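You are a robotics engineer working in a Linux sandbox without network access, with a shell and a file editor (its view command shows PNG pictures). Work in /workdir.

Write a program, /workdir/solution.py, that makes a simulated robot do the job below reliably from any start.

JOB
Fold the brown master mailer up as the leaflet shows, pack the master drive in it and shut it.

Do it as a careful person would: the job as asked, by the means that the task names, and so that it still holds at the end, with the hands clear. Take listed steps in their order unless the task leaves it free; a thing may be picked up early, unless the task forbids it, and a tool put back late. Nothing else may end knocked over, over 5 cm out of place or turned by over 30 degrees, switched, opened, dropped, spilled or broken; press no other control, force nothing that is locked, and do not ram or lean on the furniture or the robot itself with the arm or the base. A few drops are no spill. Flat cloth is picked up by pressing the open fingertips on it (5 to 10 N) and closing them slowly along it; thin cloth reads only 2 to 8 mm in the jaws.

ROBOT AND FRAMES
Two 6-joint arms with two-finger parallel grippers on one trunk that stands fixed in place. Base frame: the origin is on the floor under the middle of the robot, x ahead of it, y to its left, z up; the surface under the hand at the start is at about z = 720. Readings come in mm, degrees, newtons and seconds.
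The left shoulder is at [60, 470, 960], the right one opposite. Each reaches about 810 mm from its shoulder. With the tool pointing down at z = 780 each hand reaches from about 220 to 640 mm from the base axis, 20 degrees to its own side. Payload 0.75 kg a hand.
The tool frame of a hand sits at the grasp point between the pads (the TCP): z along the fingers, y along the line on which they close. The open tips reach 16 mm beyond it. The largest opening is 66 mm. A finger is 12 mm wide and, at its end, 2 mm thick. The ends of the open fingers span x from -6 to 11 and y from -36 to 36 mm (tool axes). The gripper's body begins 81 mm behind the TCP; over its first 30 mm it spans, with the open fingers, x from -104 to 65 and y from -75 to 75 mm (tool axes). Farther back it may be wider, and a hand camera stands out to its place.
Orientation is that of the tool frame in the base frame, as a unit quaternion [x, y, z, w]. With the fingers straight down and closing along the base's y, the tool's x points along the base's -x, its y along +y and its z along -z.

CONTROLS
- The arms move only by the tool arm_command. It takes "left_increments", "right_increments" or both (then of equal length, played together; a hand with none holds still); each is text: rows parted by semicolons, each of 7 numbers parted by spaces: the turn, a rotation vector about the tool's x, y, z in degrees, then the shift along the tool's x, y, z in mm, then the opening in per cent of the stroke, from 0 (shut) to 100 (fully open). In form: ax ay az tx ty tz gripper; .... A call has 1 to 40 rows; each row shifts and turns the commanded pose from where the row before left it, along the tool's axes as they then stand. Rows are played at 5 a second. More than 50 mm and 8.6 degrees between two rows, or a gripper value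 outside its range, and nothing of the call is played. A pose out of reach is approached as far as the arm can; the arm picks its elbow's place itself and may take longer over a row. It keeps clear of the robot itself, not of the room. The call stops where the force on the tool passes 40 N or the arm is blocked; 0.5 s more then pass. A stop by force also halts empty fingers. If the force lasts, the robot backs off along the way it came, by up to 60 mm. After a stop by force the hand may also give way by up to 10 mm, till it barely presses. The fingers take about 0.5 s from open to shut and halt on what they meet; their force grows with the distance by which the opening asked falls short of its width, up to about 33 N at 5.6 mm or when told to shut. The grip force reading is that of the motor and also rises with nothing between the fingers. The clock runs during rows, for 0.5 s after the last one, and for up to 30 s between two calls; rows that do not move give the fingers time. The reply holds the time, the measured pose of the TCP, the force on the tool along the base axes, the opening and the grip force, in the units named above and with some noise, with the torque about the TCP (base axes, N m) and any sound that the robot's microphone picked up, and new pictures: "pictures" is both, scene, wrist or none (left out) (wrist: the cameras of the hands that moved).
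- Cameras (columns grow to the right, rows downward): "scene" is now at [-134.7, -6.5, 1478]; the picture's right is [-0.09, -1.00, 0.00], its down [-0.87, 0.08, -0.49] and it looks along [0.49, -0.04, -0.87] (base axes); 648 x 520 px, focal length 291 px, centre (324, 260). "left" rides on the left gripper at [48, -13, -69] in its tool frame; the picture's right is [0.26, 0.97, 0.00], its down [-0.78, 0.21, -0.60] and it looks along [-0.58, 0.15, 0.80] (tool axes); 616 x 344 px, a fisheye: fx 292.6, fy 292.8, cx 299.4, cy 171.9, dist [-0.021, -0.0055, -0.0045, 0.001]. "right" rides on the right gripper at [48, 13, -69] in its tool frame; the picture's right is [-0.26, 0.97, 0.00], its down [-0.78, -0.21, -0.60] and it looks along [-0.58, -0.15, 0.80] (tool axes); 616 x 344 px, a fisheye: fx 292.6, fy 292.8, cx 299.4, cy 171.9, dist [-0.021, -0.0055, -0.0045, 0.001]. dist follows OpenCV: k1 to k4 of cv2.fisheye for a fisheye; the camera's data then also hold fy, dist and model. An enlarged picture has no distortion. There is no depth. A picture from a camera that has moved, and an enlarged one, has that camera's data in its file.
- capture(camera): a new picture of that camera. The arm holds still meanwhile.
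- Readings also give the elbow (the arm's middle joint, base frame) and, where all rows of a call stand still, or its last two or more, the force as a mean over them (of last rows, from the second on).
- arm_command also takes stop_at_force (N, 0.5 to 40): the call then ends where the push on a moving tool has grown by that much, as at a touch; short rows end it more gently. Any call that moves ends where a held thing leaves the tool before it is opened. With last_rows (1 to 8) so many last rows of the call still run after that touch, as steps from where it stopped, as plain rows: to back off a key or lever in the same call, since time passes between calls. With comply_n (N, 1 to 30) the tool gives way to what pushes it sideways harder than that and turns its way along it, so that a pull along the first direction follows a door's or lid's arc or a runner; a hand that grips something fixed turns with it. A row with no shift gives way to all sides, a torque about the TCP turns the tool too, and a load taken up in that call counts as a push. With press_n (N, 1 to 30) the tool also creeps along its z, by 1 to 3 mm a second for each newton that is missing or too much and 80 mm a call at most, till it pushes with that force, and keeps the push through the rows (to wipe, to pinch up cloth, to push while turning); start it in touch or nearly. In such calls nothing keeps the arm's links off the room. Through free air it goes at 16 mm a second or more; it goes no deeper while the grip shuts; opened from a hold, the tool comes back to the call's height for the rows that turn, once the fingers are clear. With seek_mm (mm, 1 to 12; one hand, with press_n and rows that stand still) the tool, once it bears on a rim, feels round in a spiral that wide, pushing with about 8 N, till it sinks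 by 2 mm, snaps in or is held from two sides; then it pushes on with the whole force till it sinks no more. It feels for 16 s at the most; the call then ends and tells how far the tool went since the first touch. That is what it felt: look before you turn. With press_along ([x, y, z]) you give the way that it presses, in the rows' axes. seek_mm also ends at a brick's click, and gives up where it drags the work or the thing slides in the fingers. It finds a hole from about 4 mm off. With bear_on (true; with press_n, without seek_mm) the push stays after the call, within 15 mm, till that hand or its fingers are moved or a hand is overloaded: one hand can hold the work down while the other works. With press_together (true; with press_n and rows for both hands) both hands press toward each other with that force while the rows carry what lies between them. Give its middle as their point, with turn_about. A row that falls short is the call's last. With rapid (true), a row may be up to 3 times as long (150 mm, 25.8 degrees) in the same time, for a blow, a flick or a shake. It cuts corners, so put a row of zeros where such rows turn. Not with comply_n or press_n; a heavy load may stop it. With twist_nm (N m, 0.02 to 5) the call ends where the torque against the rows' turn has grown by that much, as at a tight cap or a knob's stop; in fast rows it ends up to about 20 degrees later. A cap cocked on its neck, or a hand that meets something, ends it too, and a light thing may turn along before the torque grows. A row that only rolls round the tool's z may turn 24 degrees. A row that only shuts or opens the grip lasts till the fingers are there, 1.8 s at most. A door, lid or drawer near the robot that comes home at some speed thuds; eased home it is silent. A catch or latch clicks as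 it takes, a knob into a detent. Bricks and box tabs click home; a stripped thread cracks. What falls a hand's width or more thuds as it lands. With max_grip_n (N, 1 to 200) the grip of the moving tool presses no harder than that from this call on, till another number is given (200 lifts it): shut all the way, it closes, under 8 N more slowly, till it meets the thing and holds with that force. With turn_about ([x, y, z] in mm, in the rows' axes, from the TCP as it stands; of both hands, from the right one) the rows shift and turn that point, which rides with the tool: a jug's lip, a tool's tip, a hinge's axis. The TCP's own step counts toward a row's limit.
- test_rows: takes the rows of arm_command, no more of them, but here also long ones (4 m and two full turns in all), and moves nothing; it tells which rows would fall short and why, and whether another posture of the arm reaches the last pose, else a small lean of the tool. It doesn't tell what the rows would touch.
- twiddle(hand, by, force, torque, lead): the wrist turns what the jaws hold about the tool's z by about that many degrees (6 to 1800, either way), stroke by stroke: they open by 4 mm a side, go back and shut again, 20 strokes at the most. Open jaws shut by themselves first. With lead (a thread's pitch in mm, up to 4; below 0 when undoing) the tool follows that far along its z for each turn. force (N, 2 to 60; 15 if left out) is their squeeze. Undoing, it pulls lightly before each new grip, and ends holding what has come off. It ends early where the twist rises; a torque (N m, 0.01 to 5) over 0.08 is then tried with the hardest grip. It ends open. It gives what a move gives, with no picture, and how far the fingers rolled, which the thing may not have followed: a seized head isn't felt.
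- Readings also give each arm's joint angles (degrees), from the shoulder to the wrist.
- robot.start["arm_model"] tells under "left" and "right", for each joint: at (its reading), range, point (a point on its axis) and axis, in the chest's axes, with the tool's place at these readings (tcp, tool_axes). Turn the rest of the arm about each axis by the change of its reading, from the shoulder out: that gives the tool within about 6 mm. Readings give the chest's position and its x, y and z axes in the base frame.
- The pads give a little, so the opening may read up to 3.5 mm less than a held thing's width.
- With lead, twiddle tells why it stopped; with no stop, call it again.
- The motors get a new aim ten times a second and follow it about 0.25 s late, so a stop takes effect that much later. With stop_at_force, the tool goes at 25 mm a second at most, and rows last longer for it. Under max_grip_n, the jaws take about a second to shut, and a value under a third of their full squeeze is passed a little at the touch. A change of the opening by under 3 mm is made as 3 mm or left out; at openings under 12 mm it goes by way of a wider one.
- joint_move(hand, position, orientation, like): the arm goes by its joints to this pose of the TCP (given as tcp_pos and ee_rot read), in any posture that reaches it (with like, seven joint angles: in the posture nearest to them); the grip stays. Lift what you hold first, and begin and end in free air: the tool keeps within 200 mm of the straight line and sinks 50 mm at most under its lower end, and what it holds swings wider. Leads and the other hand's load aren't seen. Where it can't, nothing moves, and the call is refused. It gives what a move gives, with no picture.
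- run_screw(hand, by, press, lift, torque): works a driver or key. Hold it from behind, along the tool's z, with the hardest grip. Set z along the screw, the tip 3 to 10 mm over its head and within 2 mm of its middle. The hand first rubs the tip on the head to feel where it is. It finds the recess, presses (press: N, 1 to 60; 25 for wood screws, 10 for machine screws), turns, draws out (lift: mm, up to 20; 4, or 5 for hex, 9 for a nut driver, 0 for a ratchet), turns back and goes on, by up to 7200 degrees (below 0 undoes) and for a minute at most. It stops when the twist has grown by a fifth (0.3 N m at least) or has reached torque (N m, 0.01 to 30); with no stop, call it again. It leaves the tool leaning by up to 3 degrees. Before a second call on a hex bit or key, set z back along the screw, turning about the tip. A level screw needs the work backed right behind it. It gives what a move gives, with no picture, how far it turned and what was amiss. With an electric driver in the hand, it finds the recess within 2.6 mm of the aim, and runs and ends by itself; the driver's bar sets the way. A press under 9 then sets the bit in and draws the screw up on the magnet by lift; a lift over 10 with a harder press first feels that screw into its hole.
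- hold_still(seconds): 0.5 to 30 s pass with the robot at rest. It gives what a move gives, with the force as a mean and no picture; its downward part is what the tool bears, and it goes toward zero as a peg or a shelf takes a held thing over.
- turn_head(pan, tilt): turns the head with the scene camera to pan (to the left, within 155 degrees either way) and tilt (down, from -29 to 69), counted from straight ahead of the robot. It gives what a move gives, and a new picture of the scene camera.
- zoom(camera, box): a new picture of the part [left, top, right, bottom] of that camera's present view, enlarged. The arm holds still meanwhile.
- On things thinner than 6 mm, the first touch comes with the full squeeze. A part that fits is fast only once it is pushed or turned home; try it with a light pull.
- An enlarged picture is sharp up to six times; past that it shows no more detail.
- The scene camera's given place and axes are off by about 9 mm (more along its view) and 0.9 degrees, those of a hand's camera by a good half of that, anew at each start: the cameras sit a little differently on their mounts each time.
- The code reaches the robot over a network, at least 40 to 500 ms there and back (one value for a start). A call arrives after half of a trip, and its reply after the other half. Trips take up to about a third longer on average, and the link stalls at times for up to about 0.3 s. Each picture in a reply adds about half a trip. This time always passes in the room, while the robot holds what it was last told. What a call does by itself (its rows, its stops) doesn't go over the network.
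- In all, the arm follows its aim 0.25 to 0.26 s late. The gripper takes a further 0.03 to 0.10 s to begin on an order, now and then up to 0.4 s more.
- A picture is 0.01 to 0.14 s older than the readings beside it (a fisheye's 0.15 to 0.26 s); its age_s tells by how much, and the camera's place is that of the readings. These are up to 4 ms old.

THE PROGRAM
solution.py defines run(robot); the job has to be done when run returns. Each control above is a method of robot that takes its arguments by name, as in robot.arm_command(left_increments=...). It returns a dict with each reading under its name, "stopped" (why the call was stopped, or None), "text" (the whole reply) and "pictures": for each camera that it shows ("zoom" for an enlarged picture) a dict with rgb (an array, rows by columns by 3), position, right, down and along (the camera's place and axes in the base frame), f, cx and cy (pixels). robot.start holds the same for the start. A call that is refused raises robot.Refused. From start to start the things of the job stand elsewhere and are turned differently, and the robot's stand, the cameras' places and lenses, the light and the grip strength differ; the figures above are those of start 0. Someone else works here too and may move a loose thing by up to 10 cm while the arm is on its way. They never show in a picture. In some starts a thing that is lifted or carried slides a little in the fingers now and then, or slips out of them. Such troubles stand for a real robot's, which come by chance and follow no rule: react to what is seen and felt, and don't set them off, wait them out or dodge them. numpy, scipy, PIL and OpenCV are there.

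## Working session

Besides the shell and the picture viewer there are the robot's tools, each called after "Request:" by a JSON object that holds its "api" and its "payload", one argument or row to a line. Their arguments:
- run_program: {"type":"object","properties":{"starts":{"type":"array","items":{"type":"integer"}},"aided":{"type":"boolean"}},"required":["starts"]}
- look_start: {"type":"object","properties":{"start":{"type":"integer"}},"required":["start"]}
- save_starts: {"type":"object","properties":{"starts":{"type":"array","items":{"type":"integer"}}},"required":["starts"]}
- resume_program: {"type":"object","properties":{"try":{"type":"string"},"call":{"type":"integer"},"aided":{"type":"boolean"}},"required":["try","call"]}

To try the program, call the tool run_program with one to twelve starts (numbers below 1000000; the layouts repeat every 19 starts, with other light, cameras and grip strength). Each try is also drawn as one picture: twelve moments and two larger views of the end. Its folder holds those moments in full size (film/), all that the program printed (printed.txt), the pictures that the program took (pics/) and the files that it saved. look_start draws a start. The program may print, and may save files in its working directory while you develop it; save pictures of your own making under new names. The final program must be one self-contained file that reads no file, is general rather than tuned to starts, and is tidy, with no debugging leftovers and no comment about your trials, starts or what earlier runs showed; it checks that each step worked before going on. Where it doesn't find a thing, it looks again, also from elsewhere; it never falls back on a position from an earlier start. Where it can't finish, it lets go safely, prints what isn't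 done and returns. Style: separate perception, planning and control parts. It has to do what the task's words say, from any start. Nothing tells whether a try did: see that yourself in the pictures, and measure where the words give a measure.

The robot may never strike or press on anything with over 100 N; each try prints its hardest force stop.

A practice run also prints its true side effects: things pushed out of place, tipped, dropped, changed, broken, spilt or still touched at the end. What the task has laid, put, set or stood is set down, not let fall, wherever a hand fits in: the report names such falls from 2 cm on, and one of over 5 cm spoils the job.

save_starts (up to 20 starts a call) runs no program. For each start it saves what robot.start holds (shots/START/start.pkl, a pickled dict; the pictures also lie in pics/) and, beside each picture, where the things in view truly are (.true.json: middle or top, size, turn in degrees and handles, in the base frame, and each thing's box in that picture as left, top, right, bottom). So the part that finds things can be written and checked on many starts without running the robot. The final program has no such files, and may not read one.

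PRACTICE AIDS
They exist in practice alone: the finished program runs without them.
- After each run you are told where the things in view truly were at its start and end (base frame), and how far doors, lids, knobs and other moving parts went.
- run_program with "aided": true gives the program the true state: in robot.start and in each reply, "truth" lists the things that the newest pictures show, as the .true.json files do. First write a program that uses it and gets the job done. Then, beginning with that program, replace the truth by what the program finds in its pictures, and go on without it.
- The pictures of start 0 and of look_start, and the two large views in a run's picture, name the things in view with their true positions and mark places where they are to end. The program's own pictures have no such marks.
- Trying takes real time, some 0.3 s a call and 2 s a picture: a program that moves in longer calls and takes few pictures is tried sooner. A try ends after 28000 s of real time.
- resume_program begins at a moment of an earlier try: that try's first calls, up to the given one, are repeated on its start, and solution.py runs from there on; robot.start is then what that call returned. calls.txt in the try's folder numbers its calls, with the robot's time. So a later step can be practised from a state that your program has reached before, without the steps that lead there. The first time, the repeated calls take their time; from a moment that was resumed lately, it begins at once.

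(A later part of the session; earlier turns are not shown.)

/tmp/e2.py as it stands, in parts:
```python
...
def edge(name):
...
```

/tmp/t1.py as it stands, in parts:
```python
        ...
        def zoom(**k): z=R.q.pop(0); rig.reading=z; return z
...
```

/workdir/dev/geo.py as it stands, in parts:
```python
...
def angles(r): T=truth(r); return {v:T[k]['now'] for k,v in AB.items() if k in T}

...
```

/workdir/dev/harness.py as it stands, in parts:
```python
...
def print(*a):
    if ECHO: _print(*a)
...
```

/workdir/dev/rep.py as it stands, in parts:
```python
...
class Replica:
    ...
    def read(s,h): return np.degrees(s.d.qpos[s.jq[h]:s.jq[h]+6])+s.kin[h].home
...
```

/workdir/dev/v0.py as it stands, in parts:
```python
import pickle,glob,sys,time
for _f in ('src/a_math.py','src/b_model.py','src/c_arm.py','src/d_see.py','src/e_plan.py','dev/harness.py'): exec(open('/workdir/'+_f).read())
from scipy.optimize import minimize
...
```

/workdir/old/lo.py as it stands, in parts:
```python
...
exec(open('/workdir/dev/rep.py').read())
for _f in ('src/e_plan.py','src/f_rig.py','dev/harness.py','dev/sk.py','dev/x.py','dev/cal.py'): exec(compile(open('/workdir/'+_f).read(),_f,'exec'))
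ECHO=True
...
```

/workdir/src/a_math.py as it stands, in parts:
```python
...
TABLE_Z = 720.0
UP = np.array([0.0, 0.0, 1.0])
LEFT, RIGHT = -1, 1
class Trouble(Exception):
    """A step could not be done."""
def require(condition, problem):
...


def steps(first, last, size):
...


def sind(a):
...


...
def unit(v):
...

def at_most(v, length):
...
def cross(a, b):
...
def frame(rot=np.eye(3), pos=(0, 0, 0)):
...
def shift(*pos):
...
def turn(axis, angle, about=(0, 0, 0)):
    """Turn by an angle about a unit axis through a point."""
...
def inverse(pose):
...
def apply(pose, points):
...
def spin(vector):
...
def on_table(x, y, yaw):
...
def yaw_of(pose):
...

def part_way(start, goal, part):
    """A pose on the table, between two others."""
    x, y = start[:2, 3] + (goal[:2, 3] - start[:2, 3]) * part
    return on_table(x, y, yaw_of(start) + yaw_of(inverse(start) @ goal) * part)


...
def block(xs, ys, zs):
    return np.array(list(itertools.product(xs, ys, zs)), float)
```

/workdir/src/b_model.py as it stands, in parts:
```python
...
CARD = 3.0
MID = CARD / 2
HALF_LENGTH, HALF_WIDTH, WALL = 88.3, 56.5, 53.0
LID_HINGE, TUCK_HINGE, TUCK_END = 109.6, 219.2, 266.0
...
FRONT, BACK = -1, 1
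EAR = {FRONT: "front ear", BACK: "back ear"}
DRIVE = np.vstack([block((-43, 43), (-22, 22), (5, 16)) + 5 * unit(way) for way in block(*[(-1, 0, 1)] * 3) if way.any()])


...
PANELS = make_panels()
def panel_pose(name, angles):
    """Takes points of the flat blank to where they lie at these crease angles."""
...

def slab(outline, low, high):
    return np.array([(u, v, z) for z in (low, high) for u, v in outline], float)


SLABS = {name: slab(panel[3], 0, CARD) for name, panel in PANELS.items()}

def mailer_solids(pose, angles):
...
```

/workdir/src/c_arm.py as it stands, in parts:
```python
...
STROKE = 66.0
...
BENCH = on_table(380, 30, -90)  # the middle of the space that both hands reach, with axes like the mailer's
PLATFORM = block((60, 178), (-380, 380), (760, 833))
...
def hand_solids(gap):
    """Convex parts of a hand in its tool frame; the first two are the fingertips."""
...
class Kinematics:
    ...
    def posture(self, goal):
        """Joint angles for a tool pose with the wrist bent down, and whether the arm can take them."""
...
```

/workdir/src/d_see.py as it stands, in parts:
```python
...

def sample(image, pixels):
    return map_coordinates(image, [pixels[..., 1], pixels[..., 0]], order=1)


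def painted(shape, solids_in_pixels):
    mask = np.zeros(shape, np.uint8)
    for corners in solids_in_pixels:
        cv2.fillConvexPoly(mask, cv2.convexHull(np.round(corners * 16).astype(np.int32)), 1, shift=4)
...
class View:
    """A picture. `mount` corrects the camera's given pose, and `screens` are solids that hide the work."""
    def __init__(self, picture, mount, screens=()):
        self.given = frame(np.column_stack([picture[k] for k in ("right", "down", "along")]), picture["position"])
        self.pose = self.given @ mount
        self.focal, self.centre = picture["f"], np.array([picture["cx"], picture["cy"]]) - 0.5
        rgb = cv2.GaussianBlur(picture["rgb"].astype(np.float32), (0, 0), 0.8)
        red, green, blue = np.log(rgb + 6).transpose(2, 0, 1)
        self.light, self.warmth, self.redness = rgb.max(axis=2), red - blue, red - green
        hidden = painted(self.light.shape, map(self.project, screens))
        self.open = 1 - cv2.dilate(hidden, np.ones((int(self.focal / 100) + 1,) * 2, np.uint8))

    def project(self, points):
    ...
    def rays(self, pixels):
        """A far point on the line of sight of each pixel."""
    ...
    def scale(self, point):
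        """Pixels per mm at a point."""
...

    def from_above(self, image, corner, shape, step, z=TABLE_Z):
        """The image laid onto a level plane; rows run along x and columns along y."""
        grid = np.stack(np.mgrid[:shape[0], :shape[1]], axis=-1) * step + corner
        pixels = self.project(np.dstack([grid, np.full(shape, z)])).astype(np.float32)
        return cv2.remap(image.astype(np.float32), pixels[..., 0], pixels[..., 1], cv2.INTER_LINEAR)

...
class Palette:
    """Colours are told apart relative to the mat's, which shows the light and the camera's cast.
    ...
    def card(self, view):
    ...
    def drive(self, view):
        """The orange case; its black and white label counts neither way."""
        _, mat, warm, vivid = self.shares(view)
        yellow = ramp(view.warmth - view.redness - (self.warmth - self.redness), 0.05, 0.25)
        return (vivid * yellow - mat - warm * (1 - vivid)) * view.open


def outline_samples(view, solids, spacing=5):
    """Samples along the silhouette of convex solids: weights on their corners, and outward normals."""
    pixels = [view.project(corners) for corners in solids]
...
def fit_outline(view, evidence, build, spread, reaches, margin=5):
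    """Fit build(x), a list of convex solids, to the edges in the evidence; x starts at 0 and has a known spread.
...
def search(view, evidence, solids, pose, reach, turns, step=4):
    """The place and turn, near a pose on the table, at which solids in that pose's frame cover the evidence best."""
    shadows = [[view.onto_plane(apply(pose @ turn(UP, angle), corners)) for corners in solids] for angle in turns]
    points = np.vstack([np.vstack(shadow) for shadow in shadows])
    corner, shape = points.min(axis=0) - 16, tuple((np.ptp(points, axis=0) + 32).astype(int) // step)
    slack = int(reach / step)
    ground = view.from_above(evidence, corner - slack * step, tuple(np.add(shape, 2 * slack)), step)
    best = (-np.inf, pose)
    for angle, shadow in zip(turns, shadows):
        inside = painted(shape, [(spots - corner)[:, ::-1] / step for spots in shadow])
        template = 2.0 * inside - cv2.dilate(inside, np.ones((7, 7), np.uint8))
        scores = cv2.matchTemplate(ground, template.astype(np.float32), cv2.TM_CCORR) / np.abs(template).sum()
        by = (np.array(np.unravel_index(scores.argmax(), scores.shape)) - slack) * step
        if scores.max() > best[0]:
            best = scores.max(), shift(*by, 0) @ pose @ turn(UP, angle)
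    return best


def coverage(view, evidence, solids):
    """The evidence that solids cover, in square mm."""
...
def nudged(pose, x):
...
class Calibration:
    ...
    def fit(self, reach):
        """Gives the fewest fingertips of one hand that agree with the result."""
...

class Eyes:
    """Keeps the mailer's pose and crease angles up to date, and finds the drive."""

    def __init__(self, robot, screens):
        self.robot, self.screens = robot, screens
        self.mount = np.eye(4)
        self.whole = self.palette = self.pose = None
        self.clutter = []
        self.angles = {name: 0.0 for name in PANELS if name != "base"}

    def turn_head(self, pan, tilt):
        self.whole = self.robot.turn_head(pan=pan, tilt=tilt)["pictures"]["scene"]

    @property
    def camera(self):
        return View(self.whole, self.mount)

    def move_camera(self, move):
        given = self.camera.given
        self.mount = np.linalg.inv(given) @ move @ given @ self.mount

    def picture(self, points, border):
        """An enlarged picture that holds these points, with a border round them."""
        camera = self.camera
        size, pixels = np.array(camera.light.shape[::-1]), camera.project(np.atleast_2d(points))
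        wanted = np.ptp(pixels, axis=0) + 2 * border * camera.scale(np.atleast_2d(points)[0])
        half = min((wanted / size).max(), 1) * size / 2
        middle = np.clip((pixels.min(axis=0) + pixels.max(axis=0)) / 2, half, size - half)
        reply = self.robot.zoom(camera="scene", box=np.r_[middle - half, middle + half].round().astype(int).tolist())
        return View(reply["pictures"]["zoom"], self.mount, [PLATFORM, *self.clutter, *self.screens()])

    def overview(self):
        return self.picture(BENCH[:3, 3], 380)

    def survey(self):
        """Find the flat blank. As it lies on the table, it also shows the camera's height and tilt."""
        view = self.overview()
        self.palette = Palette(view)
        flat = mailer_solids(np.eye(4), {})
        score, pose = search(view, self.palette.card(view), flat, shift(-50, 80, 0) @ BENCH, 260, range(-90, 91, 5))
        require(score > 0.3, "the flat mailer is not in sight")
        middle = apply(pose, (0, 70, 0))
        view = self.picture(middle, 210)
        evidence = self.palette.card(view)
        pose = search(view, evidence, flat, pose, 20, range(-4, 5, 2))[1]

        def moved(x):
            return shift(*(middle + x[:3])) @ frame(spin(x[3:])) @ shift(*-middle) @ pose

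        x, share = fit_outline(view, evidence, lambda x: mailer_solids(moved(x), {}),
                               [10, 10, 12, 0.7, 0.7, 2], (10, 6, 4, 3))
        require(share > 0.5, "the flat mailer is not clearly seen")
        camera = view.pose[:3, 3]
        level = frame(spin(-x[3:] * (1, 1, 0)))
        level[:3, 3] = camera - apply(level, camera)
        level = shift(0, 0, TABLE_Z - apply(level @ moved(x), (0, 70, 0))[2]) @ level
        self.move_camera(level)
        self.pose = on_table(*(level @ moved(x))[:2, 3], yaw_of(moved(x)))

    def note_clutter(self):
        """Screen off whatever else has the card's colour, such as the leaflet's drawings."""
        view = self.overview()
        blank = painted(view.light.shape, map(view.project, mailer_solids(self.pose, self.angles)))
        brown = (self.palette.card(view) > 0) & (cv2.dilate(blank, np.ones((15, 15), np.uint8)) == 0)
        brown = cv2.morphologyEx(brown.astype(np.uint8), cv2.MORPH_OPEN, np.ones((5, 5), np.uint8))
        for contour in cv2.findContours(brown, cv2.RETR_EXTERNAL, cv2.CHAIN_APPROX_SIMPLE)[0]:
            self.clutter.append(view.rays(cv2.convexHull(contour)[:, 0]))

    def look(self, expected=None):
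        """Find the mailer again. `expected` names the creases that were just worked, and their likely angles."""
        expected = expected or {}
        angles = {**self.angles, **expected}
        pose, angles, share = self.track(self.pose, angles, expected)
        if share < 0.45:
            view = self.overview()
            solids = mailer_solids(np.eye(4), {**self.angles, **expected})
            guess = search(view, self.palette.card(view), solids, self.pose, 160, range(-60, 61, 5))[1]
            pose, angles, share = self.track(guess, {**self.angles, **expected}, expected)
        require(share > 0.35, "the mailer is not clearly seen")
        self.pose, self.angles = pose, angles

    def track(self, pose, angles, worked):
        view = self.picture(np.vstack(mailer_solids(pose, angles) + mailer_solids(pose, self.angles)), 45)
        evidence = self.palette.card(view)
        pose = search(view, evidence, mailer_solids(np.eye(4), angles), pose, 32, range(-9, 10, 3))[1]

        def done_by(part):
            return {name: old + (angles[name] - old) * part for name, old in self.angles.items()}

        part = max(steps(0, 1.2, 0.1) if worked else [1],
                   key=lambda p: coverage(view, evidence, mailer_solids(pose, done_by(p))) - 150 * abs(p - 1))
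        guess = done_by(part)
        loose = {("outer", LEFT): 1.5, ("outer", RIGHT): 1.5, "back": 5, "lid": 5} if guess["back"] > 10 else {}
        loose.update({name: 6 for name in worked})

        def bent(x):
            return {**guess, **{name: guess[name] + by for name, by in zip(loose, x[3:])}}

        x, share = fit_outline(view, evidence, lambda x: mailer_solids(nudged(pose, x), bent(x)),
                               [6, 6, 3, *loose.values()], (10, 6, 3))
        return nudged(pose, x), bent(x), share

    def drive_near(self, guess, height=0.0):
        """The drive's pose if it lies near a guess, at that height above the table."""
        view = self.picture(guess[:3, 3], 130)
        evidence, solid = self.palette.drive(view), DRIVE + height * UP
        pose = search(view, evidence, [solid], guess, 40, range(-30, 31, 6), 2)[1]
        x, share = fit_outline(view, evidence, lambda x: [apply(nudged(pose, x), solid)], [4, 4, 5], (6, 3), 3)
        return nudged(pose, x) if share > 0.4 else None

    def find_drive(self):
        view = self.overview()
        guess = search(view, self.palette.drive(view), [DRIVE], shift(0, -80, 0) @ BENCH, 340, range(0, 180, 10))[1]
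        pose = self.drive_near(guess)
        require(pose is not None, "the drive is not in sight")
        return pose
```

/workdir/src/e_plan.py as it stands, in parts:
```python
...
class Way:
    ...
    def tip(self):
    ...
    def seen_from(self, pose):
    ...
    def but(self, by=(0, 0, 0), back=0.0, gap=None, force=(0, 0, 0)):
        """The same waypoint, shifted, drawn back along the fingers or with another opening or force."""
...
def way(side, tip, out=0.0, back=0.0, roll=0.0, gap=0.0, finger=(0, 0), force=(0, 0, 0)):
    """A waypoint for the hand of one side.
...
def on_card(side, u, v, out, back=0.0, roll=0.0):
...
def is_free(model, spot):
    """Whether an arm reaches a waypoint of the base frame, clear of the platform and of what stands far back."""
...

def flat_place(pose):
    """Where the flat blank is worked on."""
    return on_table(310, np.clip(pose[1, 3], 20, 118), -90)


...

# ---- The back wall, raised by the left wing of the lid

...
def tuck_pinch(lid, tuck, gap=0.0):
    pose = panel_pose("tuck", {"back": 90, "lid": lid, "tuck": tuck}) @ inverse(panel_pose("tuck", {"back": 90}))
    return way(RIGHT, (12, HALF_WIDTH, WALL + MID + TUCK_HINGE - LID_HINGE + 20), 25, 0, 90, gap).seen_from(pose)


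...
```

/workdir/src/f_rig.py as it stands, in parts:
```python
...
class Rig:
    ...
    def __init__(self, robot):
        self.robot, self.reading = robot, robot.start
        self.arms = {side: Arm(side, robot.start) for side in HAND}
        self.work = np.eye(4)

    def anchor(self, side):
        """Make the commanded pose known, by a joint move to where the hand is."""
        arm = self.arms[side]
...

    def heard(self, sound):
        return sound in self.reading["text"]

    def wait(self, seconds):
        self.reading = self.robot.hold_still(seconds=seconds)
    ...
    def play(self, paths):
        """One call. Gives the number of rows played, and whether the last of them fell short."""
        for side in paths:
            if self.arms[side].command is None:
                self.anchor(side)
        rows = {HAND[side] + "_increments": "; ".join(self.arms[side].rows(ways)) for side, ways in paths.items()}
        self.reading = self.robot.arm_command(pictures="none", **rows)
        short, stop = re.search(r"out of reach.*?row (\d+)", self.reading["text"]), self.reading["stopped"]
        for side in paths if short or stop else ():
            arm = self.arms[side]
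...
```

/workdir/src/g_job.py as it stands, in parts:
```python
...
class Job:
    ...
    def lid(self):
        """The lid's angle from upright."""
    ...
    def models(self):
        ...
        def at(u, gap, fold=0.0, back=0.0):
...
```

View /workdir/pics/u.png

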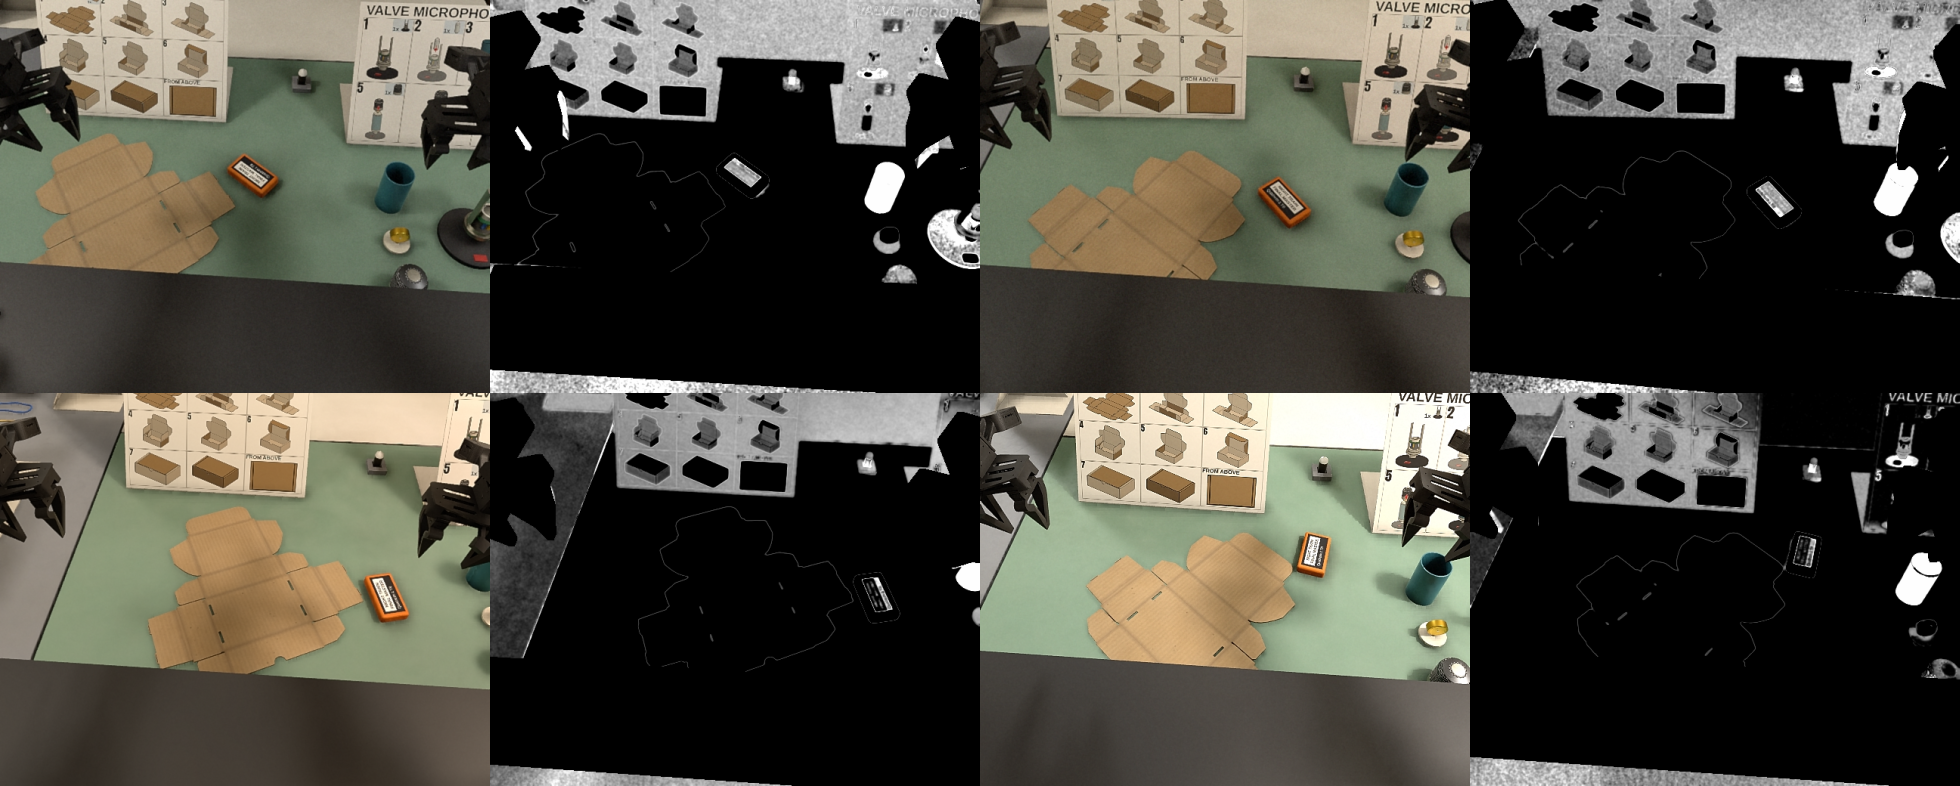

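```bash
cd /workdir; cp -r src /tmp/src_v1; python3 - <<'EOF'
import re
def sub(f,a,b,n=1):
    s=open(f).read(); assert s.count(a)>=1,(f,a); assert n==0 or s.count(a)==n,(f,a,s.count(a)); open(f,'w').write(s.replace(a,b))
A='src/a_math.py'
sub(A,'\n\n\n\ndef part_way','\n\n\ndef part_way')
sub(A,'''    return np.array(list(itertools.product(xs, ys, zs)), float)
''','''    return np.array(list(itertools.product(xs, ys, zs)), float)


def filled(corners):
    """The corners of a convex solid, and points between them."""
    return np.vstack([(corners[:, None] * part + corners * (1 - part)).reshape(-1, 3) for part in (0.25, 0.5)])

''')
B='src/b_model.py'
sub(B,'\n\n\n\ndef slab','\n\n\ndef slab')
sub(B,'''DRIVE = np.vstack([block((-43, 43), (-22, 22), (5, 16)) + 5 * unit(way) for way in block(*[(-1, 0, 1)] * 3) if way.any()])
''','''DRIVE = np.vstack([block((-43, 43), (-22, 22), (5, 16)) + 5 * unit(outward)
                   for outward in block(*[(-1, 0, 1)] * 3) if outward.any()])
CUT_EDGES = {"front": block(steps(-82, 82, 2), [-109.5], [MID]),
             **{(EAR[FRONT], side): block(side * steps(94, 112, 1), [-106.5], [MID]) for side in (LEFT, RIGHT)}}
''')
s=open(B).read(); open(B,'w').write(s.rstrip('\n')+'\n\n')
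C='src/c_arm.py'
s=open(C).read(); open(C,'w').write(s.rstrip('\n')+'\n')

D='src/d_see.py'
sub(D,'''def sample(image, pixels):
    return map_coordinates(image, [pixels[..., 1], pixels[..., 0]], order=1)
''','''def sample(image, pixels):
    return map_coordinates(image, [pixels[..., 1], pixels[..., 0]], order=1)


def square(size):
    return np.ones((int(size) | 1,) * 2, np.uint8)
''')
sub(D,"np.ones((int(self.focal / 100) + 1,) * 2, np.uint8)","square(self.focal / 100)")
sub(D,"np.ones((7, 7), np.uint8)","square(7)")
sub(D,'''    def from_above(''','''    def roughness(self, points):
        """How much the brightness varies within 2 mm of each point."""
        spread = cv2.morphologyEx(np.log(self.light + 10), cv2.MORPH_GRADIENT, square(4 * self.scale(points[0])))
        return sample(spread * self.open, self.project(points))

    def from_above(''')
sub(D,'''        return (vivid * yellow - mat - warm * (1 - vivid)) * view.open
''','''        return (vivid * yellow - mat - warm * (1 - vivid)) * view.open

    def not_mat(self, view):
        return (np.abs(view.redness - self.redness) > 0.11) | (view.light < 0.25 * self.light)
''')
s=open(D).read(); i=s.index('class Eyes:')
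s=s[:i]+'''class Eyes:
    """Keeps the mailer's pose and crease angles up to date, finds the drive and knows where other things stand."""

    GAZES = [(4, 47, 0), (-16, 52, -200), (24, 43, 200)]  # pan, tilt, and how far left of the bench to search

    def __init__(self, robot, screens):
        self.robot, self.screens = robot, screens
        self.levelling = self.mount = np.eye(4)
        self.gaze = self.whole = self.view = self.palette = self.pose = self.surroundings = None
        self.clutter = []
        self.angles = {name: 0.0 for name in PANELS if name != "base"}
        self.expected = {}

    # ---- Pictures

    def looking_round(self, find, problem):
        """What find() gives from the usual gaze or, failing that, from another."""
        for gaze in self.GAZES:
            if gaze != self.gaze:
                self.whole = self.robot.turn_head(pan=gaze[0], tilt=gaze[1])["pictures"]["scene"]
                self.gaze = gaze
            found = find()
            if found is not None:
                return found
        raise Trouble(problem)

    @property
    def camera(self):
        return View(self.whole, self.mount)

    @property
    def focus(self):
        return shift(0, self.gaze[2], 0) @ BENCH

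    def move_camera(self, move):
        """Take the levelled camera to be off by this move in the base frame."""
        given = self.camera.given
        self.mount = np.linalg.inv(given) @ move @ given @ self.levelling

    def picture(self, points, border):
        """An enlarged picture that holds these points, with a border round them."""
        camera, points = self.camera, np.atleast_2d(points)
        size, pixels = np.array(camera.light.shape[::-1]), camera.project(points)
        wanted = np.ptp(pixels, axis=0) + 2 * border * camera.scale(points[0])
        half = min((wanted / size).max(), 1) * size / 2
        middle = np.clip((pixels.min(axis=0) + pixels.max(axis=0)) / 2, half, size - half)
        reply = self.robot.zoom(camera="scene", box=np.r_[middle - half, middle + half].round().astype(int).tolist())
        return View(reply["pictures"]["zoom"], self.mount, [PLATFORM, *self.clutter, *self.screens()])

    def overview(self):
        return self.picture(self.focus[:3, 3], 380)

    # ---- The first look

    def survey(self):
        """Find the flat blank. As it lies on the table, it also shows the camera's height and tilt."""
        self.levelling = self.mount = np.eye(4)
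        self.clutter = []
        lying = self.looking_round(self.find_blank, "the flat mailer is not in sight")
        eye = self.camera.pose[:3, 3]
        level = frame(spin(np.degrees(cross(lying[:3, 2], UP))))
        level[:3, 3] = eye - apply(level, eye)
        level = shift(0, 0, TABLE_Z - apply(level @ lying, (0, 70, 0))[2]) @ level
        self.move_camera(level)
        self.levelling = self.mount
        self.pose = on_table(*(level @ lying)[:2, 3], yaw_of(lying))

    def find_blank(self):
        view = self.overview()
        self.palette = Palette(view)
        flat, guess = mailer_solids(np.eye(4), {}), shift(-50, 80, 0) @ self.focus
        pose = search(view, self.palette.card(view), flat, guess, 260, range(-90, 91, 5))
        middle = apply(pose, (0, 70, 0))
        view = self.picture(middle, 210)
        evidence = self.palette.card(view)
        pose = search(view, evidence, flat, pose, 20, range(-4, 5, 2))

        def moved(x):
            return shift(*(middle + x[:3])) @ frame(spin(x[3:])) @ shift(*-middle) @ pose

        x, share = fit_outline(view, evidence, lambda x: mailer_solids(moved(x), {}),
                               [10, 10, 12, 0.7, 0.7, 2], (10, 6, 4, 3))
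        return moved(x) if share > 0.5 else None

    def note_surroundings(self):
        """Note where other things stand, and screen off those of the card's colour, such as the leaflet's drawings."""
        own = [apply(self.find_drive(), DRIVE), *mailer_solids(self.pose, self.angles)]
        view = self.overview()
        rest = cv2.dilate(painted(view.light.shape, map(view.project, own)), square(15)) == 0
        brown, other = (cv2.morphologyEx(np.uint8(mask & rest), cv2.MORPH_OPEN, square(5))
                        for mask in (self.palette.card(view) > 0, self.palette.not_mat(view)))
        self.surroundings = view, cv2.dilate(other, square(15))
        self.clutter = [view.rays(cv2.convexHull(contour)[:, 0])
                        for contour in cv2.findContours(brown, cv2.RETR_EXTERNAL, cv2.CHAIN_APPROX_SIMPLE)[0]]

    def crowding(self, points):
        """How many of these points may lie in some other thing, which would hide them and the table under them."""
        view, things = self.surroundings
        feet = points * (1, 1, 0) + TABLE_Z * UP
        return int((sample(things, view.project(points)) & sample(things, view.project(feet))).sum())

    # ---- The mailer

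    def expect(self, angles):
        """Name the creases that are about to be worked, and the angles that they should then rest at."""
        self.expected.update(angles)

    def look(self):
        self.pose, self.angles, self.view = self.looking_round(self.find_mailer, "the mailer is not clearly seen")
        self.expected = {}

    def find_mailer(self):
        fits = [self.track(self.pose)]
        if fits[0][0] < 0.7:
            view = self.overview()
            solids = mailer_solids(np.eye(4), {**self.angles, **self.expected})
            fits.append(self.track(search(view, self.palette.card(view), solids, self.pose, 160, range(-60, 61, 5))))
        share, *found = max(fits, key=lambda fit: fit[0])
        return found if share > 0.5 else None

    def track(self, pose):
        """Fit the mailer near a pose. Gives the share of its outline that fits, its pose and angles, and the view."""

        def done_by(part):
            return {name: old + (self.expected.get(name, old) - old) * part for name, old in self.angles.items()}

        view = self.picture(np.vstack(mailer_solids(pose, done_by(0)) + mailer_solids(pose, done_by(1))), 45)
        evidence = self.palette.card(view)
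        pose = search(view, evidence, mailer_solids(np.eye(4), done_by(1)), pose, 32, range(-9, 10, 3))
        guess = done_by(max(steps(0, 1.2, 0.1), key=lambda part: coverage(
            view, evidence, mailer_solids(pose, done_by(part))) - 150 * abs(part - 1)))
        loose = {("outer", LEFT): 1.5, ("outer", RIGHT): 1.5, "back": 5, "lid": 5} if guess["back"] > 10 else {}
        loose.update({name: 6 for name in self.expected})

        def bent(x):
            return {**guess, **{name: guess[name] + by for name, by in zip(loose, x[3:])}}

        x, share = fit_outline(view, evidence, lambda x: mailer_solids(nudged(pose, x), bent(x)),
                               [6, 6, 3, *loose.values()], (10, 6, 3))
        return share, nudged(pose, x), bent(x), view

    def measure_by_edge(self, name):
        """The angle of a panel that stands before the rest of the card, from the flutes that show in its cut edge."""
        self.angles[name] = max(steps(-21, 120, 3), key=lambda angle: self.view.roughness(
            apply(self.pose @ panel_pose(name, {**self.angles, name: angle}), CUT_EDGES[name])).mean())

    def top_is_even(self):
        """Whether the lid lies level up to the front wall: no edge or crease crosses it, beside its print."""
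        strips = [block(steps(u - 4, u + 4, 2), steps(-42, 42, 1), [WALL + CARD]) for u in (-64, 64)]
        return min(self.view.roughness(apply(self.pose, strip)).reshape(5, -1).mean(axis=0).max()
                   for strip in strips) < 0.15

    # ---- The drive

    def drive_near(self, guess, height=0.0):
        """The drive's pose if it lies near a guess, at that height above the table."""
        view = self.picture(guess[:3, 3], 130)
        raised = [corners for corners in mailer_solids(self.pose, self.angles) if corners[:, 2].max() > TABLE_Z + 20]
        evidence, solid = self.palette.drive(view), DRIVE + height * UP
        hidden = painted(evidence.shape, map(view.project, raised)) & (evidence < 0)
        evidence, view.open = evidence * (1 - hidden), view.open * (1 - hidden)
        pose = search(view, evidence, [solid], guess, 40, range(-30, 31, 6), 2)
        x, share = fit_outline(view, evidence, lambda x: [apply(nudged(pose, x), solid)], [4, 4, 5], (6, 3), 3)
        return nudged(pose, x) if share > 0.4 else None

    def find_drive(self):
        def find():
            view = self.overview()
            return self.drive_near(search(view, self.palette.drive(view), [DRIVE], self.focus, 400, range(0, 180, 10)))

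        return self.looking_round(find, "the drive is not in sight")

    def drive_is_inside(self):
        drive = self.drive_near(self.pose, CARD)
        return drive is not None and (np.abs(apply(inverse(self.pose) @ drive, DRIVE)[:, :2]) < (83, 58)).all()
'''
s=s.replace('''            best = scores.max(), shift(*by, 0) @ pose @ turn(UP, angle)
    return best
''','''            best = scores.max(), shift(*by, 0) @ pose @ turn(UP, angle)
    return best[1]
''')
open(D,'w').write(s)

E='src/e_plan.py'
s=open(E).read(); i=s.index('def flat_place('); j=s.index('# ---- The back wall, raised')
s=s[:i]+'''TRAY_PLACE, LID_PLACE = on_table(376, 48, -90), on_table(360, 44, -90)


def flat_place(pose):
    """Where the flat blank is worked on."""
    return on_table(310, np.clip(pose[1, 3], 40, 118), -90)


def plan_drag(models, start, goal, flat):
    """For each hand, the path of a fingertip that presses on the blank and slides it to its goal."""
    poses = [part_way(start, goal, part) for part in steps(0, 1, 0.1)]
    spots = [(125, 0), (172, 0)] + ([(110, 80), (90, 172), (55, 0)] if flat else [])
    options = {}
    for side, model in models.items():
        paths = ([on_card(side, 0, 0, out).seen_from(on_table(*apply(pose, (side * u, v, 0))[:2], -90))
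                  for pose in poses] for u, v in spots for out in (22, 36))
        options[side] = [path for path in paths if all(is_free(model, spot) for spot in path[::5])]

    def room(pair):
        return min(min(left.tip[1] - right.tip[1] for left, right in zip(*pair)), 200)

    pair = max(itertools.product(options[LEFT], options[RIGHT]), key=room, default=None)
    require(pair is not None and room(pair) > 130, "the hands cannot both reach the mailer")
    return dict(zip((LEFT, RIGHT), pair))


def dragging(path, force):
    """A fingertip's path, pressing down and pushing against the table's friction."""
    ahead = at_most((path[-1].tip - path[0].tip) / 20, 1)
    return [spot.but(force=force * (0.45 * ahead - UP)) for spot in path[1:]]


def is_aside(drive, start, goal, margin=0):
    """Whether the drive is clear of the blank, going from start to goal, of the folding hands and of the lid."""
    corners = apply(drive, block((-48, 0, 48), (-27, 27), [0]))
    u, v, _ = apply(inverse(goal), corners).T
    if not ((u > 156 + margin) & (v > 138 + margin)).all() or LID_PLACE[1, 3] - drive[1, 3] < 152 + margin:
        return False
    for part in steps(0, 1, 0.2):
        spots = apply(inverse(part_way(start, goal, part)), corners)[:, :2]
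        if any(cv2.pointPolygonTest(np.float32(panel[3]), tuple(spot), True) > -9 - margin
               for panel in PANELS.values() for spot in spots):
            return False
    return True


def place_aside(start, goal, crowding):
    places = [pose for pose in (goal @ shift(u, 182, 0) for u in range(220, 330, 5)) if is_aside(pose, start, goal, 12)]
    places = [pose for pose in places if not crowding(apply(pose, block(steps(-48, 48, 12), steps(-36, 36, 12), [0])))]
    require(places, "there is no free place for the drive")
    return places[0]


def plan_carry(model, drive, goal, crowding, mailer):
    """Grips across the drive, the same at its place and at its goal (either way round), in the base frame.

    An upright hand is best, but it leans to keep within reach and clear of the mailer and of other things.
    """
    hand = np.vstack([filled(part) for part in hand_solids(STROKE)])
    raised = mailer[mailer[:, 2] > TABLE_Z + 20]
    low, high = raised.min(axis=0, initial=1e4) - 12, raised.max(axis=0, initial=-1e4) + 12
    options = []
    for out, back in itertools.product((0, 12, 24), (0, 12, -12, 20, -20)):
        grip = way(RIGHT, (0, 0, 6 + 27 * abs(sind(back))), out, back, 90, STROKE)
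        ends = [[(spot, model.posture(spot.tcp)[0][5]) for spot in (grip.seen_from(pose @ turn(UP, a)) for a in (0, 180))
                 if is_free(model, spot) and is_free(model, spot.but(by=80 * UP))] for pose in (drive, goal)]
        for (pick, first), (place, last) in itertools.product(*ends):
            points = apply(pick.tcp, hand)
            touches = crowding(points) + ((points > low) & (points < high)).all(axis=1).sum()
            if abs(last - first) < 150 and max(abs(first), abs(last)) < 160:
                options.append((20 * np.sqrt(touches) + out + 1.5 * abs(back) + abs(last - first) / 20, pick, place))
    require(options, "the drive is out of reach")
    return min(options, key=lambda option: option[0])[1:]


'''+s[j:]
s=s.replace("WALL + MID + TUCK_HINGE - LID_HINGE + 20), 25, 0, 90, gap)","WALL + MID + TUCK_HINGE - LID_HINGE + 20), 36, 0, 90, gap)")
open(E,'w').write(s)

F='src/f_rig.py'
s=open(F).read().lstrip('\n'); open(F,'w').write('\n\n'+s)
sub(F,'''        self.work = np.eye(4)

''','''        self.work = np.eye(4)
        self.clicks = 0

''')
sub(F,'''    def heard(self, sound):
        return sound in self.reading["text"]

''','')
sub(F,'''        short, stop = re.search''','''        self.clicks += self.reading["text"].count("click")
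        short, stop = re.search''')
EOF
grep -h "heard" runs/0[34]*/out.txt | sed 's/.*heard/heard/' | sort | uniq -c; grep -h -B1 "heard" runs/0[34]*/out.txt | cut -c1-130 | tail -24
```

```text
     19 heard: click, click
--
188 441 side_wall (373 43 -89) rbe=89 ro=89 rt=78 ri=91 |r 85 -13 33 e -8 -7 1 F 8 -2 -0 o13 
189 443 side_wall (374 43 -88) ro=90 rt=80 ri=100 |r 87 -13 33 e -7 -4 3 F -3 3 -3 o11 heard: click, click
--
205 481 side_wall (369 44 -89) lo=90 lt=79 li=87 |l -85 -1 33 e 5 1 3 F 1 2 -4 o17 
206 484 side_wall (370 44 -89) lt=81 li=100 |l -89 -1 31 e 1 2 1 F 5 2 -6 o13 heard: click, click
--
159 372 side_wall (375 40 -89) ro=90 rt=69 ri=111 |r 85 -13 33 e -5 -3 3 F -2 2 -5 o12 
160 375 side_wall (376 40 -89) rt=80 ri=100 |r 86 -12 32 e -5 -2 2 F -5 2 -3 o14 heard: click, click
--
174 415 side_wall (371 42 -90) lo=90 lt=88 li=74 |l -84 -11 35 e 7 -2 5 F 3 1 -6 o19 
175 418 side_wall (373 41 -90) lt=80 li=101 |l -89 -10 33 e 3 -1 3 F 4 2 -4 o13 heard: click, click
--
152 362 side_wall (376 42 -89 t1) ro=90 rt=72 ri=108 |r 86 -8 36 e -6 1 6 F -1 2 -6 o11 
153 365 side_wall (376 41 -89 t1) rt=81 ri=100 |r 86 -8 35 e -6 2 5 F -4 2 -6 o12 heard: click, click
--
167 405 side_wall (377 41 -91) lo=90 lt=76 li=104 |l -86 -9 33 e 5 2 3 F 4 3 -8 o11 
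168 408 side_wall (377 42 -90) lt=80 li=100 |l -87 -9 31 e 4 2 1 F 6 3 -5 o14 heard: click, click
--
151 345 side_wall (375 49 -88) B=89 rt=74 ro=89 ri=98 |r 92 -16 34 e -8 -6 2 F 7 -1 -0 o12 
152 347 side_wall (376 50 -87) rt=88 ri=92 |r 93 -16 33 e -6 -3 3 F -4 2 -4 o11 heard: click, click
--
166 384 side_wall (370 49 -88) lo=90 lt=69 li=111 |l -81 -8 34 e 4 0 4 F 3 3 -8 o11 
167 387 side_wall (370 50 -88) lt=80 li=100 |l -82 -7 32 e 3 -1 2 F 4 3 -4 o13 heard: click, click
```

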